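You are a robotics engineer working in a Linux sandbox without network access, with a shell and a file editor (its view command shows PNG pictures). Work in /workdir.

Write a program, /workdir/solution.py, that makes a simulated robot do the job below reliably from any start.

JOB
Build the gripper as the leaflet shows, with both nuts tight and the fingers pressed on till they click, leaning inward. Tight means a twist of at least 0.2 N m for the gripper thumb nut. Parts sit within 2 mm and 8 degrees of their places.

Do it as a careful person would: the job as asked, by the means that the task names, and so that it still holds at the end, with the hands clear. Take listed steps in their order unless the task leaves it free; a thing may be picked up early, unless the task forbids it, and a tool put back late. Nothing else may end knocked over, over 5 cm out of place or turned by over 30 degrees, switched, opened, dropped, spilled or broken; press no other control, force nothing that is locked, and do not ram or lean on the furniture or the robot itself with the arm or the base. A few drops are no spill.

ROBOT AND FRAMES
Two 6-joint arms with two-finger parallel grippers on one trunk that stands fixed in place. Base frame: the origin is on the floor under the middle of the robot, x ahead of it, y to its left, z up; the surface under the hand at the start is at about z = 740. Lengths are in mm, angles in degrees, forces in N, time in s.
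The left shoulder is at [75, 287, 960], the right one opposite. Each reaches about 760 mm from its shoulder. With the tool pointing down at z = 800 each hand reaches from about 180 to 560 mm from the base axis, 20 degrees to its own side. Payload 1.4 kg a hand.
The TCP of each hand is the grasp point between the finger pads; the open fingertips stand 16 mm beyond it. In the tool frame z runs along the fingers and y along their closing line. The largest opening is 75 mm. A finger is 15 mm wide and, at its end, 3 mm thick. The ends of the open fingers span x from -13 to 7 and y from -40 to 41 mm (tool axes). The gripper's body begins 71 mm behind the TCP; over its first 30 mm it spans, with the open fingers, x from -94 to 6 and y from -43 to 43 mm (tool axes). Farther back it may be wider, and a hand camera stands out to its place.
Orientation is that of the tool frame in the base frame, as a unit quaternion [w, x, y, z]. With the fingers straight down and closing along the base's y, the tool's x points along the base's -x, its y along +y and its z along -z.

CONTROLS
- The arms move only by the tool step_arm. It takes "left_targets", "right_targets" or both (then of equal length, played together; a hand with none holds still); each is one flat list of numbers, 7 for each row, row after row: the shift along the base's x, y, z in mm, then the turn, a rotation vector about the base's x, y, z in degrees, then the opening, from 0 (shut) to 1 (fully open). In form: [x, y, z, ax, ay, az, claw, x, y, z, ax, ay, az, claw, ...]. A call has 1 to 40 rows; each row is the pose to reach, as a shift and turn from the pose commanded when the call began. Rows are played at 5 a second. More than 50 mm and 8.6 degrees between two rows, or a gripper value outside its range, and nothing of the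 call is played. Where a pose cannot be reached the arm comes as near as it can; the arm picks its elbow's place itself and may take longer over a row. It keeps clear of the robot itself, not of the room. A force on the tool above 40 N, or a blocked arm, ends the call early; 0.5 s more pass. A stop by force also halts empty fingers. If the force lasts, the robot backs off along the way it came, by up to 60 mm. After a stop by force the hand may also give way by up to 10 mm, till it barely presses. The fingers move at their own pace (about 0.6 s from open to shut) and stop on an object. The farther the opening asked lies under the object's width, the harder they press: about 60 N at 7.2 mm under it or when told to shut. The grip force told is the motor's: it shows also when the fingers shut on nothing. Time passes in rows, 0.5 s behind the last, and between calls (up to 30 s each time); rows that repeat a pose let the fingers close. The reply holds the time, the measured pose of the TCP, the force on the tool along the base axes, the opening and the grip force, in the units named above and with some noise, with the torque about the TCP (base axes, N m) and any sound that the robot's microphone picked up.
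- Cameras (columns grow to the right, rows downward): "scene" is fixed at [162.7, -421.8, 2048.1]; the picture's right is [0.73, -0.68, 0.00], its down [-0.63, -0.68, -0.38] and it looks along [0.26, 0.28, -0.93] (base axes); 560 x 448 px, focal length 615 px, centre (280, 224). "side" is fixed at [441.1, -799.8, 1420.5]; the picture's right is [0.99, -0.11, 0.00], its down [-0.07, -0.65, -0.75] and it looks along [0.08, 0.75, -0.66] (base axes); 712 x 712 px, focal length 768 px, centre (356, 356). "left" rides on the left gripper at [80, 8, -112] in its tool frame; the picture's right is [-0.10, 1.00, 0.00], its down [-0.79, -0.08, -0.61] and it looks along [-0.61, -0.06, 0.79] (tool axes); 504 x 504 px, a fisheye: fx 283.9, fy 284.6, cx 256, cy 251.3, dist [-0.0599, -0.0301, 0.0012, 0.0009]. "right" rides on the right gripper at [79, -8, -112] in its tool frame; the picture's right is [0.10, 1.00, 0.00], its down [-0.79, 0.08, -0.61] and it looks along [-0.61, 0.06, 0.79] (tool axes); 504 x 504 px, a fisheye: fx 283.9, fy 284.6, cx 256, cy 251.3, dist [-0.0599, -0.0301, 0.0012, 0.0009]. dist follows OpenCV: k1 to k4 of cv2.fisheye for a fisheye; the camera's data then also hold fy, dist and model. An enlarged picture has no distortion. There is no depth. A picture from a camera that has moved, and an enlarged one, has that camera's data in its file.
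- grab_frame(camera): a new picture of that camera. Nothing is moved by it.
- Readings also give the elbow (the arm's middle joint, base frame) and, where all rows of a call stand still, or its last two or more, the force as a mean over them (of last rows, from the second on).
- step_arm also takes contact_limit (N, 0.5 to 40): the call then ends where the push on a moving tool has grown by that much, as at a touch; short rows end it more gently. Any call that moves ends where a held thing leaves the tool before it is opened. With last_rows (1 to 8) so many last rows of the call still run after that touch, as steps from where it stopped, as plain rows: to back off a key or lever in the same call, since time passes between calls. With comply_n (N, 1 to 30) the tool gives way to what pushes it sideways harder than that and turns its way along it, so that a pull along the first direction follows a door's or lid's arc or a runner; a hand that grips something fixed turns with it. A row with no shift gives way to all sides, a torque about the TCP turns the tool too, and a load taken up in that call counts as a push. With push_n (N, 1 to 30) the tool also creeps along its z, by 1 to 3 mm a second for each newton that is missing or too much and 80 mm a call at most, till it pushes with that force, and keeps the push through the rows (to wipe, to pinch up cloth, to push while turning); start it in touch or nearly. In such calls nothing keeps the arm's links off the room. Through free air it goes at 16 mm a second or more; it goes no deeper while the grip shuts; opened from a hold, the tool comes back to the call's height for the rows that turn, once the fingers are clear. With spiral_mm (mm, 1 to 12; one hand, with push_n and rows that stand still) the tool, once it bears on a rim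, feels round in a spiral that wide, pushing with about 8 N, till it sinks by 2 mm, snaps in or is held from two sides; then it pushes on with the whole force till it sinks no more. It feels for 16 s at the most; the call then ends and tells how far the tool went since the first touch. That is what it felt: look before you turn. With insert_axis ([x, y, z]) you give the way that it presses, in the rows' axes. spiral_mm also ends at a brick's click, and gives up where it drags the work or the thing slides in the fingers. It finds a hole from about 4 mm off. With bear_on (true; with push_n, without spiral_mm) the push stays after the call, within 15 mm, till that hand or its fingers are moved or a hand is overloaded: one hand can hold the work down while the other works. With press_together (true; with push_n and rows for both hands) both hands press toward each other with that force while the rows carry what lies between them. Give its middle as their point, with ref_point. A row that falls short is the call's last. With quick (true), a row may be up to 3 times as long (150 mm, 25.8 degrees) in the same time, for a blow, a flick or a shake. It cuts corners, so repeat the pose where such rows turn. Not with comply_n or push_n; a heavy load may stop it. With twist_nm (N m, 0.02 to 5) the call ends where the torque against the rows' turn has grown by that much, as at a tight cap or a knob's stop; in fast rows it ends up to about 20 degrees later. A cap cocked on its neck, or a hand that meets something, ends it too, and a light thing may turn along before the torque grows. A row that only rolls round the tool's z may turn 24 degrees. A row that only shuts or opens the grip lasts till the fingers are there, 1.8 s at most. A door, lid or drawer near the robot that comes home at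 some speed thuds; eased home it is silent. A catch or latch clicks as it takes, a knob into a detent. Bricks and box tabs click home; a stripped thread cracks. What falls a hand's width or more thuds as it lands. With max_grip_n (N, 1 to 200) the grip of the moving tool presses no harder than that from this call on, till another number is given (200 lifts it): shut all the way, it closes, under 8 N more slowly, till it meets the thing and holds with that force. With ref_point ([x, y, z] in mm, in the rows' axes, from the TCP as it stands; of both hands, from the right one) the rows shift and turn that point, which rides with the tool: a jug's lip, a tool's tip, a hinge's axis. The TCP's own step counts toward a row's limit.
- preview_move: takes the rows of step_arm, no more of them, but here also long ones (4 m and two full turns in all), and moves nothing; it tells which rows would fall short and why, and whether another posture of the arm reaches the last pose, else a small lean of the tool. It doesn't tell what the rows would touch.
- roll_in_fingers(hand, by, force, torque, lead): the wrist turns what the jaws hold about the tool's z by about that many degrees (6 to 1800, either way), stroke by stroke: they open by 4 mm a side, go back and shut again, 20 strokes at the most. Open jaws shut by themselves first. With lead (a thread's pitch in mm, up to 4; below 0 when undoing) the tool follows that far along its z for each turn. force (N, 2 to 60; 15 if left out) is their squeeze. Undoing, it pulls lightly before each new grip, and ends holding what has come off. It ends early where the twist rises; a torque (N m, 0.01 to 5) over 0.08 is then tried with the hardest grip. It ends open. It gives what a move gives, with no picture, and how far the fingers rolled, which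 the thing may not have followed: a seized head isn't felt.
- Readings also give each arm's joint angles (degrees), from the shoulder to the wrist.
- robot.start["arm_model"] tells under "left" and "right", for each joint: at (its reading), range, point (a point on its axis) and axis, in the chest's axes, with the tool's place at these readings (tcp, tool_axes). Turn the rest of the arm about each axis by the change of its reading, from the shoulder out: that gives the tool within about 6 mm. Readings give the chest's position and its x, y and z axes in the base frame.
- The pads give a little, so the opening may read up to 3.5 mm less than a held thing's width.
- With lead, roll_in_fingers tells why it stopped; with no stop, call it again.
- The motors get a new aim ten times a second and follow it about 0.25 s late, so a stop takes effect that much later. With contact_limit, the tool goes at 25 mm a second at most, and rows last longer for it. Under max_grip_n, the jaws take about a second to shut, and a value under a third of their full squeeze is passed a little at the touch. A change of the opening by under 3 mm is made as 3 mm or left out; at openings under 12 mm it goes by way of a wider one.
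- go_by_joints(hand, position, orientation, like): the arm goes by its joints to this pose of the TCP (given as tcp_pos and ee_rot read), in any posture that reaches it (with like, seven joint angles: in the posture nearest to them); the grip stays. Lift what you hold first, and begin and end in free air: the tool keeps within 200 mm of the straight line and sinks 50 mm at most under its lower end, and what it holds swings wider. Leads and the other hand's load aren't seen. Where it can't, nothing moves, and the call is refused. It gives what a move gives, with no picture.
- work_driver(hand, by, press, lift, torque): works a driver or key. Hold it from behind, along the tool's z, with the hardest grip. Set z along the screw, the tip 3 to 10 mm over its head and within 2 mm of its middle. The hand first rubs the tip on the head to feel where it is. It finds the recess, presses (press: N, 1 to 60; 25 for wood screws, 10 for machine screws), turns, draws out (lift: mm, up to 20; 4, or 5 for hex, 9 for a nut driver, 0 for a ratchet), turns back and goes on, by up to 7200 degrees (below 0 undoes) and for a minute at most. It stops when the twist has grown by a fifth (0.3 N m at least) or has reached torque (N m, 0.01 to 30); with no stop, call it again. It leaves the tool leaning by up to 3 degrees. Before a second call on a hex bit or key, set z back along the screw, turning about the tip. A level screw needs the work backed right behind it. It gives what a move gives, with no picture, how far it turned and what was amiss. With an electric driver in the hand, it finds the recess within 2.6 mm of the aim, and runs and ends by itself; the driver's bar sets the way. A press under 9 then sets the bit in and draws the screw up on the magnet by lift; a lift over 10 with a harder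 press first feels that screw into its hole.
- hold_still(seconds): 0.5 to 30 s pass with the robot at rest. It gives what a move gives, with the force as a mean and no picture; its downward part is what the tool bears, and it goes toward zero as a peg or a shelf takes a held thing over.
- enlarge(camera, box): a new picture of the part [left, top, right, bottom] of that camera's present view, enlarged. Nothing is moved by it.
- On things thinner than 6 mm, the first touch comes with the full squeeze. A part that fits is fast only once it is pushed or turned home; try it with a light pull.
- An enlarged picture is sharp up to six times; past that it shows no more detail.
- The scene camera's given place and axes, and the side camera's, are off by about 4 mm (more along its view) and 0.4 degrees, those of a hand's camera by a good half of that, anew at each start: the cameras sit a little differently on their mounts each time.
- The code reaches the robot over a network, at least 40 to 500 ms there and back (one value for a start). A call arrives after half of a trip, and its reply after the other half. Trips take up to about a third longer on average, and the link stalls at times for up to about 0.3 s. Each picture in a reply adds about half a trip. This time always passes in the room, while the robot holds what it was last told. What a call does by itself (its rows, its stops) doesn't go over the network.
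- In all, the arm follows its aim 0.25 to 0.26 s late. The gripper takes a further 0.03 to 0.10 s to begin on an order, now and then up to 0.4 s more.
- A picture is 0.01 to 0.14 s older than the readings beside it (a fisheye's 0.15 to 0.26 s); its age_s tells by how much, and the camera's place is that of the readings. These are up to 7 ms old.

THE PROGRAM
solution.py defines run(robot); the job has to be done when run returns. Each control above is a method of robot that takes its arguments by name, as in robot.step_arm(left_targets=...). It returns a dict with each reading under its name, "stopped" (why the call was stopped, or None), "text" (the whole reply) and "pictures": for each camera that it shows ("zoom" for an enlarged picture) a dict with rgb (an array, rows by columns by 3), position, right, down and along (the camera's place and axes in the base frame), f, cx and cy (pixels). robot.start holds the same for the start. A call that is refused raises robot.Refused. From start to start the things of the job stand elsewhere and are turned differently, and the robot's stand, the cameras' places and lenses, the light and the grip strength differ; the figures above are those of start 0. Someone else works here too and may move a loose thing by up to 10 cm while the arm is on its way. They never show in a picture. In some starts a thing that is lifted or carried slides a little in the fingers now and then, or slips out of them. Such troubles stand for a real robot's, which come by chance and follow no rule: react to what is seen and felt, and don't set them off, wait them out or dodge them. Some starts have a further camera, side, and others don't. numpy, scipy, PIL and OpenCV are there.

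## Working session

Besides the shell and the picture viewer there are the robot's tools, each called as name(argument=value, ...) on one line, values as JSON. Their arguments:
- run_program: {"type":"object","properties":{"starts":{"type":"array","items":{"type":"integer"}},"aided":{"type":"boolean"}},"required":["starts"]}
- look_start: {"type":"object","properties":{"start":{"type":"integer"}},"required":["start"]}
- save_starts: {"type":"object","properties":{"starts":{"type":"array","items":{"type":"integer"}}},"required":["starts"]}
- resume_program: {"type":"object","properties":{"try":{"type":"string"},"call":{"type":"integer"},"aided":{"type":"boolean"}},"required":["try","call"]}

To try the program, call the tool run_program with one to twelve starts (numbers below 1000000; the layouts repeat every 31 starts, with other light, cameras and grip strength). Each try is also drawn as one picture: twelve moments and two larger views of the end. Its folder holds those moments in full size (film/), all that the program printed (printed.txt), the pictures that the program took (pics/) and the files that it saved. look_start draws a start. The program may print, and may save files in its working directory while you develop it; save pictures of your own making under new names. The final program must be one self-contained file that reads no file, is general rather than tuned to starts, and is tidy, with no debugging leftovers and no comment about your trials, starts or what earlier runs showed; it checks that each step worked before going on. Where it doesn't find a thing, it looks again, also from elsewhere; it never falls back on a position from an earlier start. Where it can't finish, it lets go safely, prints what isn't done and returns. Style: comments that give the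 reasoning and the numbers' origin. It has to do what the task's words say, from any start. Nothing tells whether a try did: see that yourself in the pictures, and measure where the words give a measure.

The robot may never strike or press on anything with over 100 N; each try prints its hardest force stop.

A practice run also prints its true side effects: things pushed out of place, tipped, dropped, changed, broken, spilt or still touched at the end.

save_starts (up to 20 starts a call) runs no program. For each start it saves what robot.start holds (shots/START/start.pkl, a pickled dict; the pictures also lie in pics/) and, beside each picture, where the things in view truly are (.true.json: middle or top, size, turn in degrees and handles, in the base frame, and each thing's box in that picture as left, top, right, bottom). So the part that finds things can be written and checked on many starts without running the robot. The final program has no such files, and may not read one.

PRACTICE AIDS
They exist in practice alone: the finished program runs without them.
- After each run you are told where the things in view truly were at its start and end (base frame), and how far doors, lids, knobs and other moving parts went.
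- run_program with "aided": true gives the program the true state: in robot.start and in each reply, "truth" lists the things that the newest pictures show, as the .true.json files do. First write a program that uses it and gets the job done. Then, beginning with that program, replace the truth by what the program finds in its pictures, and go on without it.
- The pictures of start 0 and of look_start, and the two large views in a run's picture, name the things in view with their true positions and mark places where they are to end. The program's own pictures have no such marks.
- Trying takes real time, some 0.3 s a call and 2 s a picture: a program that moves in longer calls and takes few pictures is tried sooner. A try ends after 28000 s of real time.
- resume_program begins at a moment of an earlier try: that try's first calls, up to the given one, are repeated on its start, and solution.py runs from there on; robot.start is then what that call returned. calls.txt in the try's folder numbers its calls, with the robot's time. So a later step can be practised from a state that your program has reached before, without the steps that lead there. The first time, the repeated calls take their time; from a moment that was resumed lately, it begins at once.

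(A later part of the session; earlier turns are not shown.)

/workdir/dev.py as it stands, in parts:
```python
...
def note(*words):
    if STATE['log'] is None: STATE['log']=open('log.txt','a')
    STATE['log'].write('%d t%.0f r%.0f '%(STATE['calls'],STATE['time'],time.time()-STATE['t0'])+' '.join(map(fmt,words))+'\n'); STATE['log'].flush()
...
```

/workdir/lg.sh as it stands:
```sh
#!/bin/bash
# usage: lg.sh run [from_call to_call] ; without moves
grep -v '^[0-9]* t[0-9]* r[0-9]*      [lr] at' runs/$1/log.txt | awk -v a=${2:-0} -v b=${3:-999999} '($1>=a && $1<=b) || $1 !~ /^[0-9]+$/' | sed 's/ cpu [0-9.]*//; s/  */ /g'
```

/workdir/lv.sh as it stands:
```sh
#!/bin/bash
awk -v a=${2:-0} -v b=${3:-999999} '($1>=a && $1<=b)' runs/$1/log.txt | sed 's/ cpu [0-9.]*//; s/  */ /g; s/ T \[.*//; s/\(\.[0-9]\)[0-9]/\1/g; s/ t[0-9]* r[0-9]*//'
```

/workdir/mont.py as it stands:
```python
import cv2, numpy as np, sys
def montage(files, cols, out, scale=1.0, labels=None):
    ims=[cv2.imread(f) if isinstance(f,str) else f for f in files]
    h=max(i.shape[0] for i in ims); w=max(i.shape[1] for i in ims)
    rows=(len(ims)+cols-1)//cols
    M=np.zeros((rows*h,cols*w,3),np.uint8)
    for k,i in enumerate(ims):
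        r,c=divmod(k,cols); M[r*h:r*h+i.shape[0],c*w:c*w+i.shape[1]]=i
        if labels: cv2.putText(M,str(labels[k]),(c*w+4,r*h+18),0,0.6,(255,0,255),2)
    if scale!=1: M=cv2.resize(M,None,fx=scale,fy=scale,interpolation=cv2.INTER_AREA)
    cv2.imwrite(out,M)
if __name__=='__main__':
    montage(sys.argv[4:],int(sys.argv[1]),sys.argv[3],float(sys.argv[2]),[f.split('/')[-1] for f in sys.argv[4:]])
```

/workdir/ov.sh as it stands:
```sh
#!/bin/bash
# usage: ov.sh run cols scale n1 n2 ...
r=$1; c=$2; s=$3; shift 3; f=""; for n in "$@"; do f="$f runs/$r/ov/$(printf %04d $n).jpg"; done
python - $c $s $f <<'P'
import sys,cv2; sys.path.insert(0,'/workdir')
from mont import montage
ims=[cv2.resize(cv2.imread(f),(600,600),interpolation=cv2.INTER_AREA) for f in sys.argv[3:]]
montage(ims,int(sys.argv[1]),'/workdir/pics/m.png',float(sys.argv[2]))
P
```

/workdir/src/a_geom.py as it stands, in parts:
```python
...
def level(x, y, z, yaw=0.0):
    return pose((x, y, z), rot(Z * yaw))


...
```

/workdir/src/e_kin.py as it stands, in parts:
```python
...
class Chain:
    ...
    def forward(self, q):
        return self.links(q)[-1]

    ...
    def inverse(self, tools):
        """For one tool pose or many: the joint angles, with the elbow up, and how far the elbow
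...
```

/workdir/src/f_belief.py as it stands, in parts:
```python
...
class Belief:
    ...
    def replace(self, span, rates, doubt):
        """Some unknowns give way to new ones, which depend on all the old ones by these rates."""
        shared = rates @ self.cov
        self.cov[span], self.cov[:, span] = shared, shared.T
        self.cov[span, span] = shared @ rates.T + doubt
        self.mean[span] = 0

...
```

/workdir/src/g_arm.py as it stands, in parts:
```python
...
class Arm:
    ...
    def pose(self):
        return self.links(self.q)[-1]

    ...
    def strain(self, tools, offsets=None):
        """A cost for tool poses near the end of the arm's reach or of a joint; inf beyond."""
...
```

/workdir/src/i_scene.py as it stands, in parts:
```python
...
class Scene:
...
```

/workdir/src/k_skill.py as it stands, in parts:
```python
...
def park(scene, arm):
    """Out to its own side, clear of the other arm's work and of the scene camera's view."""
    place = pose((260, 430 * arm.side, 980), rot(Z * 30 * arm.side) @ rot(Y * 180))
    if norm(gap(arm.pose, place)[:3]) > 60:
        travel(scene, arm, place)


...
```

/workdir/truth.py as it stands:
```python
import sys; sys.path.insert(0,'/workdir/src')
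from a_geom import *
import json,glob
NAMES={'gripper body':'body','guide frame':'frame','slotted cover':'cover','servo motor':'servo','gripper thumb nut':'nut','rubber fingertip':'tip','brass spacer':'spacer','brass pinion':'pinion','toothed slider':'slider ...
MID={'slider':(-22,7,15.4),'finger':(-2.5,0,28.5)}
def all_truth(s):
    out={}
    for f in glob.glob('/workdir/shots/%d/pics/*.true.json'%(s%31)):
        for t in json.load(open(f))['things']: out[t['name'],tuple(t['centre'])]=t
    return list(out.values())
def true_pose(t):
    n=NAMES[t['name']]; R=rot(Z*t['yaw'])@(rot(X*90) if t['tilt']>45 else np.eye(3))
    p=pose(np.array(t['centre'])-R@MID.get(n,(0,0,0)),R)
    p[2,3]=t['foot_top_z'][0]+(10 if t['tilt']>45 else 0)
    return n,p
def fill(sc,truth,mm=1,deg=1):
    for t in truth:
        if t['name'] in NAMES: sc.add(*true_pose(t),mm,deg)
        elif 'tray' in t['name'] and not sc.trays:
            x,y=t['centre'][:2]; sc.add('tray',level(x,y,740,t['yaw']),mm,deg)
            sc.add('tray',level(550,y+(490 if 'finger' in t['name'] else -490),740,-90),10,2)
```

```bash
cd /workdir; ./lv.sh 020_start11 1200 1240 | cut -c1-175 | grep -v "^ *File\|^ *~\|^ *\^" | head -52; echo; ./lv.sh 020_start5 56 94 | cut -c1-175 | grep -v "^ *File\|^ *~\|^ *\^" | awk 'NR<8 || NR>32' | head -22
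```

```text
1200 r at [323.0 169.6 817.7] moved [0.0 0.0 0.0 0.0 0.0 0.0] aim+ [-1.3 -2.4 -7.4] lead [-25.5 -18.4 -137.6] w 5.0 F [-0.1 -2.0 0.5]
1201 r at [322.9 169.6 817.7] moved [-0.0 0.0 -0.0 -0.0 0.0 0.0] aim+ [-1.4 -2.6 -7.4] lead [-26.8 -21.1 -145.0] w 5.0 F [0.0 -2.1 1.2]
1202 r at [322.9 169.7 817.5] moved [-0.0 0.0 -0.2 -0.0 -0.0 0.0] aim+ [-1.3 -2.8 -7.3] lead [-28.2 -24.0 -152.2] w 5.0 F [-0.3 -2.4 0.6]
1203 r at [322.9 169.7 817.5] moved [0.0 0.0 0.0 0.0 0.0 0.0] aim+ [-1.3 -3.0 -7.2] lead [-29.6 -27.1 -159.5] w 5.0 F [0.9 -2.1 1.7]
1204 r at [322.8 169.7 817.4] moved [-0.0 0.0 -0.0 -0.0 0.0 0.0] aim+ [-1.3 -3.2 -7.1] lead [-30.8 -30.3 -166.6] w 5.0 F [0.4 -1.3 0.4]
1205 r at [322.8 169.7 817.4] moved [0.0 0.0 0.0 0.0 0.0 0.0] aim+ [-1.3 -3.3 -7.1] lead [-32.2 -33.6 -173.7] w 5.0 F [0.1 -1.8 1.6]
1206 r at [322.8 169.7 817.3] moved [-0.0 -0.0 -0.0 -0.0 0.0 -0.0] aim+ [-1.3 -3.5 -7.0] lead [-33.5 -37.2 -180.6] w 5.0 F [0.5 -1.2 2.1]
1207 r at [322.7 169.7 817.3] moved [-0.0 0.0 -0.0 -0.0 -0.0 0.0] aim+ [-1.3 -3.6 -6.9] lead [-34.8 -40.9 -187.6] w 5.0 F [0.7 -1.1 -0.2]
1208 r at [322.6 169.7 817.3] moved [-0.0 0.0 -0.0 -0.0 0.0 0.0] aim+ [-0.3 -1.1 -1.0] lead [-35.0 -42.0 -188.6] w 5.0 F [-0.1 -2.3 1.3]
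1209 r at [322.6 169.8 817.3] moved [-0.0 0.0 0.0 -0.0 -0.0 0.0] aim+ [-0.3 -1.1 -1.0] lead [-35.4 -43.2 -189.7] w 5.0 F [0.8 -2.1 1.7]
1210 r at [322.6 169.8 817.3] moved [0.0 0.0 0.0 0.0 0.0 0.0] aim+ [-0.3 -1.2 -1.0] lead [-35.7 -44.4 -190.7] w 5.0 F [0.3 -1.1 1.8]
1211 r at [322.6 169.8 817.3] moved [0.0 0.0 0.0 0.0 0.0 0.0] aim+ [-0.3 -1.2 -1.0] lead [-36.1 -45.6 -191.8] w 5.0 F [0.0 -1.7 2.5]
1212 r at [322.6 169.7 817.2] moved [0.0 -0.0 -0.0 -0.0 0.0 -0.0] aim+ [-0.3 -1.2 -1.0] lead [-36.3 -46.9 -192.7] w 5.0 F [0.5 -1.4 0.5]
1213 r at [322.6 169.7 817.2] moved [0.0 0.0 0.0 0.0 0.0 0.0] aim+ [-0.3 -1.2 -1.0] lead [-36.7 -48.1 -193.7] w 5.0 F [0.1 -1.1 0.7]
1214 r at [322.6 169.7 817.1] moved [-0.0 -0.0 -0.1 -0.0 0.0 0.0] aim+ [-0.3 -1.2 -0.9] lead [-37.0 -49.3 -194.6] w 5.0 F [1.2 -0.8 0.5]
1215 r at [323.2 173.7 822.9] moved [0.6 4.0 5.7 0.2 -0.0 0.0] aim+ [0.7 4.7 8.6] lead [-37.0 -48.0 -191.7] w 5.0 F [1.2 -8.8 0.4]
1216 r at [323.6 173.6 823.8] moved [0.3 -0.1 0.9 -0.0 -0.3 -0.0] aim+ [0.0 0.0 0.0] lead [-37.2 -47.9 -192.7] w 22.1 F [0.0 -5.5 0.0]
1217 r at [323.7 175.2 825.9] moved [0.1 1.6 2.0 0.1 -0.0 0.0] aim+ [0.3 1.9 3.4] lead [-37.4 -47.4 -191.4] w 22.1 F [-0.1 -6.1 0.0]
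1218 r at [324.3 177.3 831.7] moved [0.5 2.0 5.7 -0.3 -0.0 -0.0] aim+ [0.5 1.9 6.4] lead [-37.3 -47.5 -190.7] w 22.1 F [-1.1 -6.3 1.0]
1219 r at [323.8 176.1 832.3] moved [-0.5 -1.1 0.6 -0.7 0.1 0.0] aim+ [0.3 0.3 8.9] lead [-37.1 -45.7 -182.9] w 22.1 F [1.7 3.6 -2.2]
1220 r at [324.3 180.8 843.1] moved [0.4 4.7 10.8 -0.1 -0.0 0.0] aim+ [1.3 4.7 16.9] lead [-37.1 -45.1 -177.8] w 22.1 F [1.0 4.6 -3.6]
1221 r at [324.5 191.1 878.9] moved [0.2 10.2 35.8 0.7 -0.2 0.3] aim+ [2.6 7.5 34.3] lead [-37.6 -45.4 -179.4] w 22.1 F [0.3 -0.8 -3.2]
1222 m216 finger +0 q 0.5 n 204 d [-0.9 2.0 -0.0 0.4 -0.0 0.0] sd [0.1 0.1 0.6]
1222 PLAN finger left cost 0.0 width 20.0 goal 0 tilt 0.0 0.3
1224 r at [334.5 223.7 949.5] moved [8.8 32.8 69.3 1.4 2.4 -0.4] aim+ [-17.4 -581.6 264.1] lead [-66.0 -657.6 15.5] w 22.1 F [-0.3 1.5 0.2]
1225 l at [347.1 284.8 890.1] moved [83.1 -144.3 -87.3 1.7 -0.7 -77.8] aim+ [74.2 -266.6 -143.0] lead [-18.2 -111.7 -53.8] w 35.3 F [1.4 2.2 3.3]
1226 m217 finger +0 q 0.6 n 283 d [1.5 -2.8 -0.2 -0.0 -0.1 0.2] sd [0.1 0.3 0.3]
1227 l at [347.0 284.6 889.8] moved [-0.4 -0.6 -0.7 -0.0 -0.0 -0.1] aim+ [-37.5 -61.6 -7.6] lead [-55.7 -172.6 -61.0] w 35.3 F [0.6 3.2 3.9]
1228 l at [347.1 284.5 889.8] moved [0.0 -0.0 -0.0 -0.0 -0.0 -0.0] aim+ [-50.9 -51.2 -7.7] lead [-106.8 -223.9 -68.6] w 35.3 F [1.6 3.5 3.6]
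1229 l at [347.1 284.4 889.8] moved [0.0 -0.1 0.0 0.1 -0.0 -0.1] aim+ [-62.0 -37.8 -7.7] lead [-168.9 -261.5 -76.4] w 35.3 F [0.7 3.3 3.0]
1230 l at [347.2 284.4 889.7] moved [0.0 -0.0 -0.1 -0.0 -0.0 0.0] aim+ [-69.4 -21.9 -7.7] lead [-238.4 -283.4 -84.0] w 35.3 F [0.2 3.5 2.2]
1231 l at [347.2 284.2 889.7] moved [0.0 -0.1 -0.0 -0.0 -0.0 0.0] aim+ [-73.0 -4.8 -7.7] lead [-311.5 -288.1 -91.8] w 35.3 F [0.6 3.2 3.3]
1232 l at [347.3 284.2 889.6] moved [0.1 -0.0 -0.0 0.0 0.0 0.0] aim+ [-72.2 12.7 -7.7] lead [-383.8 -275.4 -99.4] w 35.3 F [0.6 3.6 2.1]
1233 l at [347.3 284.2 889.6] moved [0.0 0.0 0.0 0.0 0.0 0.0] aim+ [-67.2 29.7 -7.7] lead [-451.1 -245.7 -107.1] w 35.3 F [-0.1 2.8 2.7]
1234 l at [347.3 284.2 889.6] moved [0.0 -0.0 -0.0 -0.0 0.0 -0.0] aim+ [-58.3 45.0 -7.7] lead [-509.4 -200.6 -114.7] w 35.3 F [0.2 3.1 3.0]
1235 l at [347.2 284.3 889.4] moved [-0.0 0.0 -0.2 0.0 -0.0 -0.0] aim+ [-45.9 57.7 -7.6] lead [-555.4 -143.0 -122.2] w 35.3 F [0.5 1.8 3.1]
1236 l at [347.2 284.3 889.4] moved [0.0 0.0 0.0 0.0 0.0 0.0] aim+ [-30.9 67.1 -7.6] lead [-586.3 -75.9 -129.9] w 35.3 F [1.6 1.5 3.3]
1237 l at [331.5 347.7 871.3] moved [-15.7 63.4 -18.0 -1.3 0.0 -17.4] aim+ [-13.9 72.6 -7.6] lead [-584.5 -69.6 -120.7] w 35.6 F [0.3 -0.9 -1.4]
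1238 l at [339.3 460.4 871.2] moved [7.8 112.7 -0.1 -1.6 -2.2 -9.4] aim+ [11.5 114.3 -3.8] lead [-578.6 -71.6 -125.0] w 35.6 F [-4.5 -2.5 0.9]
1239 STOP stopped in row 7 (left hand): the force on the tool passed its limit at 45 N (the readings are from after the stop); the commanded pose is now the measured one
1239 l at [389.4 484.4 899.0] moved [50.0 23.9 27.7 -16.2 14.9 12.1] aim+ [627.6 96.2 147.9] lead [0.0 0.0 0.0] w 35.6 F [5.0 1.0 -0.1]
1239 EXC Traceback (most recent call last):
1239 END

56 r at [309.6 4.4 812.7] moved [2.2 3.0 9.3 0.3 -0.2 -0.0] aim+ [1.2 3.0 9.6] lead [-85.9 -53.7 -1.4] w 75.0 F [-0.6 -1.5 -2.6]
57 r at [314.5 12.9 870.6] moved [4.8 8.5 57.9 0.1 0.0 -0.1] aim+ [3.5 10.3 59.3] lead [-86.5 -52.9 0.0] w 75.0 F [-0.8 -2.4 -2.6]
58 m10 body +0 q 0.7 n 388 d [0.0 -1.1 4.4 -0.0 -0.1 -0.2] sd [0.2 0.1 0.4]
58 PLAN servo left cost 1.5 width 20.0 goal 0 tilt 0.0 0.0
59 r at [402.0 67.3 887.8] moved [88.1 53.9 21.1 -9.3 11.6 15.9] aim+ [31.7 -393.2 109.1] lead [-143.6 -500.9 88.6] w 75.0 F [-1.8 -1.0 1.9]
60 l at [542.9 180.9 839.8] moved [280.1 -251.7 -139.2 -0.1 -0.5 59.7] aim+ [284.5 -258.1 -142.0] lead [2.0 -1.4 -5.9] w 36.0 F [-6.8 2.2 -0.4]
61 m11 servo +0 q 0.8 n 161 d [-8.2 -0.4 0.4 0.3 0.6 1.4] sd [0.1 0.2 0.6]
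86 l at [519.7 142.1 863.2] moved [28.5 13.4 -22.0 -6.2 -0.8 -23.0] aim+ [42.6 55.2 -51.4] lead [-421.1 172.4 -161.5] w 19.5 F [-13.7 -7.4 2.7]
87 l at [546.8 144.7 858.1] moved [27.1 2.5 -5.1 -3.5 -2.7 -2.7] aim+ [117.7 54.3 -101.6] lead [-332.2 223.8 -258.6] w 19.5 F [-13.0 -9.8 8.8]
88 l at [549.8 143.4 848.1] moved [3.0 -1.2 -9.9 -0.0 -0.1 -0.1] aim+ [165.8 -19.5 -138.6] lead [-169.6 205.7 -387.4] w 19.5 F [-10.3 -10.3 5.8]
89 l at [553.9 144.1 846.5] moved [4.1 0.7 -1.6 0.1 -0.8 -0.0] aim+ [57.7 -110.4 -77.6] lead [-116.0 94.4 -463.5] w 19.5 F [-6.3 -10.8 6.1]
90 l at [526.5 135.5 816.5] moved [-27.4 -8.6 -29.9 2.5 4.4 -3.1] aim+ [-90.8 -99.9 21.6] lead [-178.1 3.8 -410.3] w 19.5 F [15.3 -5.9 3.1]
91 l at [536.1 131.5 828.8] moved [9.6 -3.9 12.2 -0.9 -3.1 -0.1] aim+ [-147.0 -14.9 82.5] lead [-334.8 -7.2 -340.2] w 19.5 F [14.9 -6.8 6.2]
92 l at [486.6 191.0 922.0] moved [-49.4 59.5 93.2 3.7 -13.7 -1.3] aim+ [-139.1 69.6 127.7] lead [-423.1 3.0 -305.9] w 19.5 F [26.8 -16.9 -6.8]
93 STOP stopped in row 2 (left hand): the force on the tool passed its limit at 40 N (the readings are from after the stop) (hand on the other arm); the commanded pose is now 
93 l at [498.5 189.9 929.2] moved [11.8 -1.1 7.1 -0.4 -4.2 2.3] aim+ [434.7 -4.1 313.5] lead [0.0 0.0 0.0] w 19.5 F [-5.8 -2.6 -2.5]
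93 EXC Traceback (most recent call last):
93 END
```

```bash
cd /workdir; ./lg.sh 020_start0 90 | grep -e touched | cut -c1-120;  ./lv.sh 020_start0 104 135 | cut -c1-175
```

```text
138 t167 r120 touched servo [-0.33 -0.36 1.63 0.34 1.02 0.21]
145 t175 r127 touched servo [0.54 -0.34 2.00 0.18 0.02 0.24]
157 t188 r137 touched servo [0.38 -0.34 1.81 0.47 -0.15 0.20]
164 t196 r144 touched servo [0.38 -0.44 1.89 0.30 -0.27 0.30]
171 t204 r152 touched servo [0.49 -0.38 1.89 0.28 -0.40 0.19]
186 t219 r166 touched servo [0.55 -0.23 1.79 0.73 -0.45 0.25]
234 t263 r204 touched servo [0.11 -0.40 1.74 -0.31 -0.06 -0.34]
241 t271 r211 touched servo [0.30 -0.33 2.00 -0.23 -0.45 -0.60]
248 t279 r218 touched servo [0.35 -0.36 2.06 -0.31 -0.47 -0.56]
255 t287 r226 touched servo [0.37 -0.47 1.96 -0.45 -0.74 -0.35]
268 t301 r237 touched servo [0.52 -0.33 1.91 -0.19 -0.58 -0.52]
275 t309 r245 touched servo [0.68 -0.57 2.01 -0.31 -0.71 -0.35]
324 t354 r282 touched servo [0.10 -0.53 1.94 0.02 0.34 0.01]
331 t362 r289 touched servo [0.25 -0.33 1.75 0.27 -0.03 -0.26]
338 t370 r296 touched servo [0.48 -0.21 1.98 0.18 -0.50 -0.59]
345 t378 r304 touched servo [0.36 -0.39 1.85 -0.09 -0.47 -0.63]
352 t386 r310 touched servo [0.57 -0.41 2.01 -0.04 -0.47 -0.31]
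359 t394 r318 touched servo [0.30 -0.43 1.60 0.01 -0.21 -0.35]
104 l at [284.4 -7.9 867.6] moved [-0.4 0.8 -6.2 -0.2 -0.0 -0.0] aim+ [-0.0 1.0 -8.0] lead [3.5 1.3 -2.6] w 19.5 F [-0.5 -0.1 1.1]
105 l at [285.5 -6.7 860.4] moved [1.0 1.2 -7.1 0.1 0.0 0.2] aim+ [0.1 0.5 -8.0] lead [2.5 0.7 -3.4] w 19.5 F [-1.1 -1.7 1.7]
106 l at [285.4 -6.6 851.4] moved [-0.0 0.1 -9.0 0.0 0.0 -0.0] aim+ [-0.4 -0.1 -8.0] lead [2.1 0.5 -2.3] w 19.5 F [-0.2 -0.7 2.0]
107 l at [285.8 -7.2 843.9] moved [0.4 -0.6 -7.4 -0.0 -0.0 -0.0] aim+ [-0.4 -0.2 -8.0] lead [1.4 1.1 -2.8] w 19.5 F [-0.4 -0.9 0.8]
108 l at [286.3 -5.7 838.0] moved [0.5 1.4 -5.8 0.5 -0.1 0.0] aim+ [-0.6 0.1 -5.3] lead [1.3 0.6 -2.2] w 19.5 F [-0.3 0.4 0.2]
109 l at [286.7 -6.3 835.4] moved [0.3 -0.6 -2.6 0.0 0.0 0.0] aim+ [-1.0 -0.7 -2.3] lead [0.4 0.8 -2.0] w 19.5 F [0.2 -0.1 2.2]
110 l at [285.9 -6.3 835.0] moved [-0.8 0.0 -0.4 -0.0 0.0 0.1] aim+ [-1.2 -0.3 -0.6] lead [0.2 0.6 -2.2] w 19.5 F [0.7 0.1 0.7]
111 m17 servo +0 held q 0.6 n 129 d [0.0 -0.0 0.0 0.0 0.2 0.0] sd [0.1 0.0 0.1]
111 m18 body +0 q 0.6 n 132 d [-0.1 0.6 -0.0 -0.0 0.4 -0.0] sd [0.1 0.1 0.2]
112 l at [285.5 -6.3 829.3] moved [-0.2 0.7 -5.2 0.1 0.0 0.0] aim+ [-0.5 0.1 -5.6] lead [0.0 0.1 -2.2] w 19.5 F [0.8 2.4 2.1]
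113 l at [285.2 -7.3 826.3] moved [-0.3 -1.0 -3.0 -0.0 -0.0 -0.0] aim+ [-0.4 -0.3 -3.0] lead [-0.0 0.9 -2.2] w 19.5 F [0.0 0.8 1.4]
114 l at [284.8 -7.2 825.1] moved [-0.4 0.1 -1.1 -0.0 0.1 0.0] aim+ [-0.1 0.3 -1.5] lead [-0.0 0.9 -2.5] w 19.5 F [-0.6 0.0 2.0]
115 m19 servo +0 held q 0.6 n 128 d [0.0 0.0 -0.0 0.0 0.0 -0.0] sd [0.0 0.0 0.1]
115 m20 body +0 q 0.6 n 115 d [-0.3 -0.2 -0.2 -0.0 0.0 0.0] sd [0.1 0.1 0.1]
116 l at [284.6 -6.2 823.2] moved [-0.5 1.4 -1.8 0.2 0.0 0.0] aim+ [-0.2 0.5 -1.9] lead [-0.4 0.3 -2.4] w 19.5 F [1.7 -3.7 0.6]
117 l at [284.6 -6.2 822.2] moved [-0.0 0.0 -0.9 0.0 0.0 0.0] aim+ [0.1 -0.3 -0.6] lead [-0.2 -0.0 -2.0] w 19.5 F [0.2 -1.2 -0.5]
118 l at [284.6 -6.2 821.9] moved [-0.0 -0.0 -0.3 0.0 0.0 0.0] aim+ [0.1 -0.3 -0.0] lead [0.3 -0.1 -1.6] w 19.5 F [-0.3 1.8 1.2]
119 l at [284.6 -6.2 821.9] moved [0.0 0.0 0.0 0.0 0.0 0.0] aim+ [0.1 -0.3 -0.0] lead [0.4 -0.5 -1.6] w 19.5 F [-0.2 1.8 0.9]
120 l at [284.6 -6.2 821.9] moved [0.0 0.0 0.0 0.0 0.0 0.0] aim+ [0.1 -0.3 -0.0] lead [0.6 -0.8 -1.6] w 19.5 F [-0.1 1.4 0.7]
121 l at [284.6 -6.2 821.8] moved [-0.0 0.0 -0.0 0.0 0.0 0.0] aim+ [0.1 -0.3 -0.0] lead [0.8 -1.2 -1.6] w 19.5 F [-0.9 2.0 0.3]
122 l at [284.6 -6.2 820.3] moved [0.0 0.0 -1.5 0.1 0.0 -0.0] aim+ [0.1 -0.4 -1.5] lead [0.6 -1.8 -1.5] w 19.5 F [-0.7 2.2 0.3]
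123 l at [284.7 -6.4 818.3] moved [0.0 -0.2 -2.0 0.0 0.0 -0.0] aim+ [0.1 -0.4 -1.5] lead [0.9 -1.8 -1.0] w 19.5 F [-2.1 3.4 0.2]
124 l at [284.8 -6.6 816.9] moved [0.1 -0.1 -1.4 0.0 0.0 0.0] aim+ [0.0 -0.2 -1.5] lead [1.0 -1.8 -1.0] w 19.5 F [-0.3 2.0 0.8]
125 l at [284.8 -7.0 814.1] moved [0.0 -0.3 -2.7 0.0 0.0 -0.0] aim+ [-0.0 -0.0 -3.5] lead [1.1 -1.4 -1.8] w 19.5 F [-0.4 5.0 1.8]
126 l at [284.9 -7.1 811.1] moved [0.1 -0.1 -3.0 0.0 0.0 -0.0] aim+ [-0.0 -0.0 -3.5] lead [0.9 -1.2 -2.3] w 19.5 F [-0.9 3.3 2.0]
127 l at [284.9 -7.0 807.9] moved [-0.0 0.1 -3.1 -0.0 -0.0 0.0] aim+ [-0.0 -0.0 -3.5] lead [0.9 -1.4 -2.6] w 19.5 F [0.2 0.0 0.4]
128 l at [285.1 -7.1 803.9] moved [0.2 -0.1 -3.9 0.0 0.0 0.1] aim+ [-0.0 -0.0 -3.5] lead [0.0 -1.6 -2.1] w 19.5 F [-1.2 2.0 1.8]
129 l at [284.9 -7.0 800.9] moved [-0.1 0.1 -3.0 0.1 0.0 0.0] aim+ [-0.0 0.0 -2.6] lead [0.8 -1.2 -1.6] w 19.5 F [0.5 1.0 1.4]
130 l at [285.0 -7.0 799.9] moved [0.0 -0.0 -0.9 -0.0 -0.0 -0.0] aim+ [-0.0 -0.0 -1.5] lead [0.6 -1.3 -2.2] w 19.5 F [0.6 -0.9 2.3]
131 l at [284.9 -7.2 799.0] moved [-0.1 -0.1 -0.8 0.0 0.0 0.0] aim+ [-0.0 -0.0 -1.5] lead [1.0 -1.0 -2.8] w 19.5 F [-0.5 0.3 2.2]
132 l at [284.9 -7.1 798.9] moved [-0.0 0.0 -0.0 0.0 0.0 -0.0] aim+ [-0.0 0.0 -0.7] lead [0.9 -1.0 -3.5] w 19.5 F [-1.0 2.6 3.8]
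133 l at [284.9 -7.1 798.8] moved [0.0 0.0 -0.1 -0.0 -0.0 0.0] aim+ [-0.0 0.0 -1.5] lead [0.4 -1.3 -4.9] w 19.5 F [-1.2 -0.2 3.3]
134 l at [284.9 -7.1 798.8] moved [-0.0 0.0 -0.0 -0.0 0.0 0.0] aim+ [-0.0 0.0 -1.5] lead [0.6 -1.2 -6.4] w 19.5 F [-0.5 -0.6 4.3]
135 l at [284.8 -7.1 798.6] moved [-0.0 0.0 -0.1 0.0 0.0 -0.0] aim+ [-0.0 0.0 -1.5] lead [0.9 -1.0 -7.7] w 19.5 F [-2.3 3.1 5.9]
```

```bash
cd /workdir; ./lv.sh 020_start0 136 138 | cut -c1-175;  ./lv.sh 020_start0 358 365 | cut -c1-175 | head -12; ./lg.sh 020_start0 60 104 | cut -c1-150; ./ov.sh 020_start0 3 1 21 22 16
```

```text
136 l at [284.9 -7.1 798.5] moved [0.0 0.0 -0.1 -0.0 -0.0 0.0] aim+ [-0.0 0.0 -1.5] lead [0.6 -1.1 -9.2] w 19.5 F [-1.8 0.5 7.3]
137 l at [284.9 -7.0 798.5] moved [-0.0 0.0 -0.0 0.0 0.0 -0.0] aim+ [-0.0 0.0 -1.5] lead [0.4 -1.3 -10.6] w 19.5 F [-0.9 0.4 7.9]
138 m21 servo +0 held q 0.6 n 103 d [-0.3 -0.0 -0.4 -0.1 1.2 0.0] sd [0.1 0.0 0.2]
138 m22 body +0 q 0.6 n 86 d [-0.4 0.6 -0.3 0.0 -0.0 0.0] sd [0.1 0.1 0.1]
138 touched servo [-0.3 -0.3 1.6 0.3 1.0 0.2]
358 l at [287.7 -6.6 798.6] moved [-0.1 -0.1 -0.0 0.0 -0.0 -0.0] aim+ [-0.0 0.1 -1.5] lead [1.1 0.3 -23.8] w 19.5 F [-6.7 3.6 17.5]
359 m67 servo +0 held q 0.6 n 81 d [-0.2 0.0 -0.3 0.1 0.6 -0.0] sd [0.1 0.0 0.2]
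359 m68 body +0 q 0.6 n 82 d [-0.1 -0.0 -0.2 0.0 0.0 -0.1] sd [0.1 0.1 0.1]
359 touched servo [0.3 -0.4 1.6 0.0 -0.2 -0.3]
360 l at [288.0 -6.2 800.2] moved [0.1 0.7 1.6 0.4 -0.0 -0.0] aim+ [0.3 -2.6 23.9] lead [0.9 -2.3 -1.6] w 19.5 F [-2.6 1.9 0.9]
361 l at [288.0 -6.2 800.4] moved [-0.0 0.0 0.1 0.0 0.0 -0.0] aim+ [0.0 0.0 4.1] lead [0.9 -2.3 2.3] w 19.5 F [-2.7 0.2 0.9]
362 l at [287.9 -6.2 801.9] moved [-0.0 0.0 1.5 -0.0 0.0 0.0] aim+ [0.1 0.1 9.2] lead [1.1 -2.2 9.8] w 19.5 F [-0.2 -3.4 -3.8]
363 l at [287.6 -6.0 817.1] moved [-0.3 0.1 15.1 -0.0 0.0 -0.1] aim+ [0.0 0.5 14.9] lead [1.0 -1.9 9.1] w 19.5 F [-0.5 -1.0 -2.7]
364 l at [286.9 -4.3 825.1] moved [-0.7 1.7 7.9 0.2 0.1 0.0] aim+ [0.3 0.3 9.5] lead [1.4 -3.7 10.4] w 19.5 F [-0.5 -0.1 -2.3]
365 l at [287.3 -5.3 841.5] moved [0.3 -0.9 16.4 -0.1 -0.0 0.0] aim+ [1.0 -0.8 16.7] lead [2.0 -3.5 10.1] w 19.5 F [-0.3 -1.1 -3.6]
365 EXC Traceback (most recent call last):
365 END
68 t84 r63 m10 body +0 q 0.71 n 328 d [-2.01 -2.29 1.91 0.49 0.15 -0.11] sd [0.15 0.13 0.32]
68 t84 r63 PLAN servo left cost 9.69 width 20.00 goal 0 tilt 10.00 10.00
71 t96 r69 m11 servo +0 q 0.79 n 131 d [-4.48 -1.48 -2.11 0.33 0.45 -0.29] sd [0.13 0.17 0.51]
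78 t102 r73 m12 servo +0 q 0.79 n 166 d [-0.01 -0.46 -0.25 -0.21 0.17 -0.03] sd [0.12 0.16 0.34]
85 t108 r77 m13 servo +0 q 0.76 n 176 d [0.27 0.20 0.19 -0.09 -0.13 0.07] sd [0.12 0.16 0.28]
96 t120 r85 m14 servo +0 held q 0.69 n 137 d [-0.02 1.10 0.53 -0.01 -0.31 -0.12] sd [0.11 0.17 0.31]
96 t120 r85 CHECKPOINT 96 held servo
99 t133 r95 m15 body +0 q 0.72 n 264 d [2.30 -13.20 3.12 0.07 -0.07 0.73] sd [0.21 0.24 0.61]
100 t133 r96 m16 servo +0 held q 0.67 n 132 d [0.11 -0.03 0.04 0.12 0.61 0.06] sd [0.12 0.09 0.22]
 File "/workdir/dev.py", line 102, in run
 try: f(Proxy(robot))
 ~^^^^^^^^^^^^^^
 File "solution.py", line 8, in run
 assemble(sc)
 ~~~~~~~~^^^^
 File "/workdir/src/l_job.py", line 141, in assemble
 servo = build_in(scene, "servo", body, lambda: body.pose @ level(-10, 0, 16), 24)
 File "/workdir/src/l_job.py", line 54, in build_in
 free = fit_in(scene, arm, thing, mate, seat, entry, entry - 4 if force else 1.2)
 File "/workdir/src/k_skill.py", line 228, in fit_in
 raise Trouble(f"the {thing.name} doesn't go in")
g_arm.Trouble: the servo doesn't go in
```

View /workdir/pics/m.png

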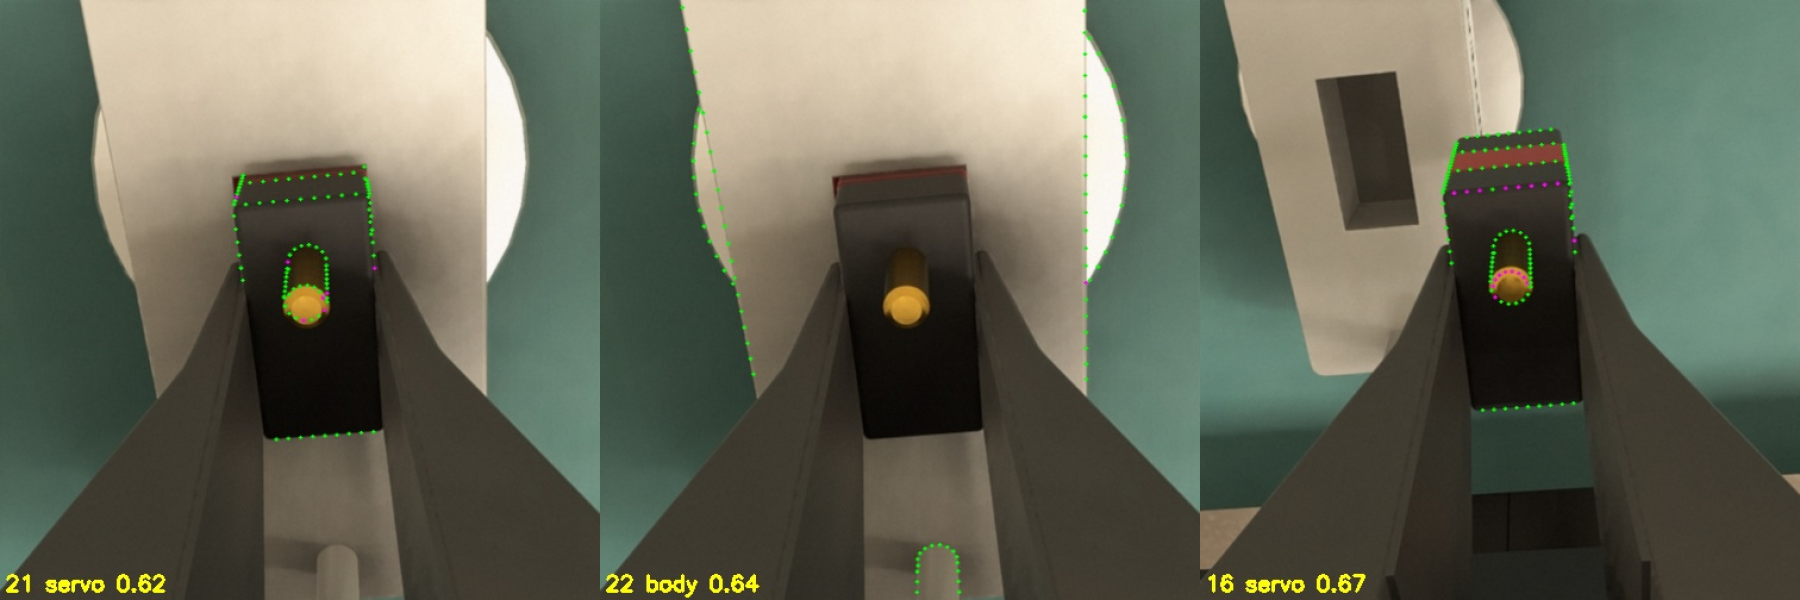

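```bash
cd /workdir; grep -h -m3 "^[0-9]* 1 \|^[0-9]* -1 " /dev/null; awk '$1>=33 && $1<=40' runs/020_start5/joints.txt | cut -c1-130; ./lv.sh 020_start5 30 42 | cut -c1-170;  awk '$1>=1183 && $1<=1190' runs/020_start11/joints.txt | cut -c1-130; ./lv.sh 020_start11 1180 1188 | cut -c1-170
cat > solution.py <<'P'
import sys; sys.path.insert(0,'/workdir')
from dev import *
@guarded
def run(robot):
    sc=Scene(robot)
    for arm in sc.arms: park(sc,arm)
    arm=sc.arms[1]
    def pv(tool):
        q=arm.chain.inverse(tool)[0]; o=arm.chain.forward(arm.aim)
        qs=[arm.aim+(q-arm.aim)*s for s in np.linspace(0,1,9)[1:]]
        t=[float(v) for a in qs for v in (*gap(o,arm.chain.forward(a)),1)]
        return robot.preview_move(right_targets=t),q
    for x,y in((300,0),(230,0),(330,170)):
        for yaw in range(-60,181,40):
            tool=level(x,y,800,yaw)@pose(turn=rot(Y*180))
            if np.isfinite(arm.strain(tool)):
                r,q=pv(tool); note(x,y,yaw,q,list(r) if yaw==20 else '',r['text'].replace('\n',' | ')[:400])
P
```

```text
33 -1 41.50 29.277 64.807 54.697 33.590 74.521 -28.719 29.174 65.700 54.065 33.596 74.263 -29.116 -9.700 -5.800 1.000 0.010 -0.060
34 -1 42.20 29.208 65.246 53.922 33.596 74.539 -28.817 29.201 66.110 53.255 33.944 74.297 -29.101 -6.400 -3.500 1.400 0.000 -0.040
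35 -1 43.60 29.190 65.673 52.913 34.316 74.379 -28.931 29.201 66.110 53.255 33.944 74.297 -29.101 -3.100 -1.800 1.600 0.140 -0.260
36 -1 45.40 29.225 65.507 52.415 35.812 74.522 -29.098 29.201 63.492 50.822 38.581 74.278 -29.107 -3.000 -0.600 -8.200 0.260 -0.24
38 -1 49.20 54.784 32.336 113.215 16.586 110.869 45.534 57.164 26.951 117.344 17.171 114.056 51.173 5.000 4.800 -9.300 0.060 -0.08
40 -1 50.20 54.810 32.325 113.261 16.552 110.867 45.503 58.397 25.598 119.951 15.880 115.378 53.555 5.000 5.600 -9.500 0.080 -0.05
30 r at [549.7 -0.6 776.6] moved [-0.7 -0.4 -2.1 -0.0 0.0 0.0] aim+ [-0.4 0.3 -1.2] lead [-2.2 -1.1 -9.8] w 75.0 F [1.8 1.4 2.0]
31 m7 body +0 q 0.7 n 256 d [0.2 0.0 0.2 0.0 -0.1 0.0] sd [0.1 0.2 0.2]
32 r at [548.6 -1.1 773.4] moved [-0.3 -0.4 -2.5 -0.0 0.0 -0.0] aim+ [0.5 0.6 -1.0] lead [-0.9 -0.1 -7.8] w 75.0 F [-3.8 -2.1 1.7]
33 r at [547.9 -1.1 770.2] moved [-0.6 0.0 -3.1 -0.1 0.2 0.0] aim+ [0.7 0.8 0.0] lead [0.6 -0.2 -5.0] w 75.0 F [-9.7 -5.8 1.0]
34 r at [550.2 -0.1 770.1] moved [2.3 0.9 -0.1 0.1 -0.3 0.0] aim+ [1.1 0.8 0.0] lead [-0.8 0.0 -5.0] w 75.0 F [-6.4 -3.5 1.4]
35 r at [550.7 0.3 770.6] moved [0.4 0.4 0.4 -0.0 0.1 0.1] aim+ [0.0 0.0 0.0] lead [-1.5 -0.6 -5.6] w 58.0 F [-3.1 -1.8 1.6]
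36 r at [547.0 -1.8 770.1] moved [-2.4 -1.3 2.7 -0.4 0.6 0.1] aim+ [1.3 0.8 33.1] lead [2.1 1.7 25.0] w 58.0 F [-3.0 -0.6 -8.2]
37 m8 body +0 held q 0.7 n 235 d [-0.2 0.0 0.3 0.2 -0.4 -0.3] sd [0.1 0.1 0.2]
38 r at [310.9 4.0 776.5] moved [-236.5 5.3 6.7 -2.5 1.0 -56.2] aim+ [-256.3 -3.3 -5.3] lead [-14.0 -3.7 18.7] w 58.0 F [5.0 4.8 -9.3]
39 m9 body +0 held q 0.7 n 235 d [-0.0 -0.0 -0.1 0.0 0.0 -0.0] sd [0.1 0.1 0.1]
40 r at [310.6 3.9 776.4] moved [0.1 0.0 -0.4 0.0 -0.0 0.0] aim+ [-8.2 -3.1 -0.5] lead [-22.0 -6.8 18.2] w 58.0 F [5.0 5.6 -9.5]
41 r at [310.6 3.9 776.4] moved [-0.0 -0.0 -0.0 -0.0 0.0 0.0] aim+ [-8.0 -3.5 -0.5] lead [-30.1 -10.2 17.7] w 58.0 F [4.8 4.4 -10.0]
42 r at [310.6 3.9 776.4] moved [0.0 0.0 0.0 0.0 0.0 0.0] aim+ [-7.8 -3.8 -0.4] lead [-37.9 -14.0 17.3] w 58.0 F [4.8 6.0 -9.2]
1183 -1 1650.30 78.534 56.964 76.218 29.981 137.361 -101.229 78.950 57.977 76.587 28.713 138.605 -100.810 0.500 -2.600 1.500 -0.02
1184 -1 1651.30 78.544 56.961 76.225 29.985 137.362 -101.224 79.176 59.137 76.568 27.644 138.993 -100.609 0.200 -2.200 0.700 -0.04
1185 -1 1652.30 78.552 56.984 76.204 29.990 137.390 -101.216 79.396 60.296 76.552 26.567 139.380 -100.417 0.500 -2.900 1.000 -0.03
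1186 -1 1653.20 78.561 56.998 76.200 30.004 137.397 -101.189 79.612 61.450 76.539 25.492 139.757 -100.228 -0.500 -2.300 1.000 -0.0
1187 -1 1654.20 78.563 57.004 76.187 29.998 137.393 -101.195 79.824 62.608 76.516 24.419 140.131 -100.044 0.300 -1.500 1.600 -0.02
1188 -1 1655.10 78.573 57.012 76.193 29.996 137.391 -101.189 80.034 63.758 76.512 23.335 140.505 -99.862 -0.300 -1.800 1.600 -0.04
1189 -1 1656.10 78.575 57.010 76.196 30.003 137.392 -101.226 80.238 64.908 76.507 22.243 140.879 -99.689 -0.400 -1.500 1.700 -0.03
1190 -1 1657.10 78.585 57.007 76.202 30.007 137.393 -101.220 80.441 66.056 76.508 21.146 141.253 -99.518 0.200 -1.800 1.600 -0.030
1180 m214 finger +0 held q 0.7 n 75 d [0.3 0.5 -0.0 0.1 -0.2 -0.5] sd [0.1 0.3 0.1]
1181 r at [324.2 170.5 824.6] moved [-196.8 400.0 49.4 -82.5 -58.5 86.1] aim+ [-213.4 398.5 45.1] lead [-1.2 -0.6 -4.2] w 5.0 F [0.9 -9.0 3.2]
1182 m215 finger +0 held q 0.6 n 74 d [0.1 0.0 -0.5 0.0 0.1 -0.0] sd [0.1 0.0 0.2]
1183 r at [323.7 169.4 818.4] moved [-0.2 -1.4 -6.1 -0.3 0.0 -0.1] aim+ [-1.5 -0.3 -7.9] lead [-2.1 -0.5 -6.1] w 5.0 F [0.5 -2.6 1.5]
1184 r at [323.6 169.4 818.4] moved [-0.0 0.0 -0.0 -0.0 -0.0 0.0] aim+ [-1.4 0.4 -7.9] lead [-3.4 -0.1 -14.1] w 5.0 F [0.2 -2.2 0.7]
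1185 r at [323.6 169.5 818.3] moved [-0.0 0.0 -0.0 -0.0 -0.0 -0.0] aim+ [-1.4 0.2 -7.9] lead [-4.8 0.0 -22.0] w 5.0 F [0.5 -2.9 1.0]
1186 r at [323.5 169.4 818.2] moved [-0.0 -0.0 -0.0 0.0 -0.0 -0.0] aim+ [-1.4 0.0 -7.9] lead [-6.1 0.1 -29.8] w 5.0 F [-0.5 -2.3 1.0]
1187 r at [323.5 169.5 818.2] moved [-0.0 0.0 0.0 0.0 -0.0 0.0] aim+ [-1.4 -0.1 -7.9] lead [-7.6 -0.0 -37.7] w 5.0 F [0.3 -1.5 1.6]
1188 r at [323.4 169.5 818.1] moved [-0.0 0.0 -0.0 -0.0 0.0 0.0] aim+ [-1.4 -0.3 -7.9] lead [-8.9 -0.3 -45.5] w 5.0 F [-0.3 -1.8 1.6]
```

run_program(starts=[5], aided=true)

```text
start 5: the program ran to its end; ended at 4 s after 13 calls; force stops 0; side effects: none; picture: runs/021_start5/film.png
truly, at the start (base frame, mm): gripper body middle [552.0, 4.0, 784.0], turned -121.0 degrees; servo motor middle [545.0, 180.0, 770.0], turned -90.0 degrees; guide frame middle [618.0, 245.0, 752.0], turned -90.0 degrees; brass pinion middle [545.0, 243.0, 749.0], turned -90.0 degrees; slotted cover middle [629.0, -239.0, 755.0], turned -89.0 degrees; brass spacer middle [545.0, 325.0, 750.0], turned -90.0 degrees; toothed slider middle [479.0, 266.0, 759.0], turned -90.0 degrees; rubber fingertip middle [555.0, -212.0, 757.0], turned 167.0 degrees; brass spacer middle [477.0, 325.0, 750.0], turned -90.0 degrees; toothed slider middle [479.0, 178.0, 759.0], turned -90.0 degrees; rubber fingertip middle [489.0, -208.0, 757.0], turned 160.0 degrees; gripper thumb nut middle [553.0, -314.0, 751.0], turned -89.0 degrees; gripper finger middle [548.0, -145.0, 754.0], turned -110.0 degrees; gripper thumb nut middle [504.0, -331.0, 751.0], turned -127.0 degrees; gripper finger middle [483.0, -172.0, 772.0], turned -89.0 degrees; gripper finger tray middle [557.0, -239.0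, 746.0], turned -89.0 degrees
truly, at the end (base frame, mm): gripper body middle [552.0, 4.0, 784.0], turned -121.0 degrees; servo motor middle [545.0, 180.0, 770.0], turned -90.0 degrees; guide frame middle [618.0, 245.0, 752.0], turned -90.0 degrees; brass pinion middle [545.0, 243.0, 749.0], turned -90.0 degrees; slotted cover middle [629.0, -239.0, 755.0], turned -89.0 degrees; brass spacer middle [545.0, 325.0, 750.0], turned -90.0 degrees; toothed slider middle [479.0, 266.0, 759.0], turned -90.0 degrees; rubber fingertip middle [555.0, -212.0, 757.0], turned 167.0 degrees; brass spacer middle [477.0, 325.0, 750.0], turned -90.0 degrees; toothed slider middle [479.0, 178.0, 759.0], turned -90.0 degrees; rubber fingertip middle [489.0, -208.0, 757.0], turned 160.0 degrees; gripper thumb nut middle [553.0, -314.0, 751.0], turned -89.0 degrees; gripper finger middle [548.0, -145.0, 754.0], turned -110.0 degrees; gripper thumb nut middle [504.0, -331.0, 751.0], turned -127.0 degrees; gripper finger middle [483.0, -172.0, 772.0], turned -89.0 degrees; gripper finger tray middle [557.0, -239.0, 746.0], turned -89.0 degrees
calls 13 real 3 cpu 1
```

```bash
cd /workdir; cat runs/021_start5/log.txt | cut -c1-600 | tail -14
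```

```text
1 t3 r1      l at [261.62 432.39 978.73] moved [27.62 -63.31 6.33 -0.19 -0.58 29.72] aim+ [26.00 -65.70 7.60] lead [-1.62 -2.39 1.27] w 75.0 F [2.00 2.70 0.90] T [0.06 -0.03 0.00]
2 t3 r1 300 0 -60 [44.99 32.59 105.47 41.93 90.01 104.99]  every row is in reach
3 t3 r1 300 0 -20 [45.37 38.09 96.02 45.87 90.01 65.38]  every row is in reach
4 t3 r2 300 0 20 [48.25 42.35 88.49 49.15 90.01 28.25] ['stopped', 'text', 'every row is in reach', 'truth', 'pictures'] every row is in reach
5 t3 r2 300 0 60 [52.24 43.42 86.57 50.00 90.00 -7.76]  every row is in reach
6 t3 r2 300 0 100 [55.92 40.78 91.28 47.92 90.00 -44.08]  every row is in reach
7 t3 r2 300 0 140 [57.85 35.69 100.19 44.11 90.00 -82.15]  every row is in reach
8 t3 r2 230 0 -20 [53.45 29.80 110.11 40.08 90.01 73.45]  every row is in reach
9 t3 r2 230 0 20 [56.16 34.19 102.76 43.04 90.01 36.16] ['stopped', 'text', 'every row is in reach', 'truth', 'pictures'] every row is in reach
10 t3 r2 230 0 60 [60.42 35.91 99.82 44.26 90.00 0.42]  every row is in reach
11 t3 r2 230 0 100 [64.70 34.24 102.67 43.08 90.00 -35.30]  right hand would fall short: row 8 (row 8: the arm would meet the robot's body; short by 12.0 mm and 2.0 degrees; no clear posture reaches the last pose from here; it does with the tool turned by [-3.0, 15.0, 0.0] degrees about the base axes)
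12 t3 r2 230 0 140 [67.45 29.89 109.96 40.14 90.00 -72.55]  right hand would fall short: row 8 (row 8: the arm would meet the robot's body; short by 40.0 mm and 10.0 degrees; no clear posture reaches the last pose from here; it does with the tool turned by [-23.0, 19.0, 0.0] degrees about the base axes)
13 t3 r3 230 0 180 [67.21 24.64 118.39 36.96 90.00 -112.79]  right hand would fall short: row 8 (row 8: joint 6 at its end (1 is at the shoulder); short by 27.0 mm and 111.0 degrees; no clear posture reaches the last pose from here)
13 t3 r3 END
```

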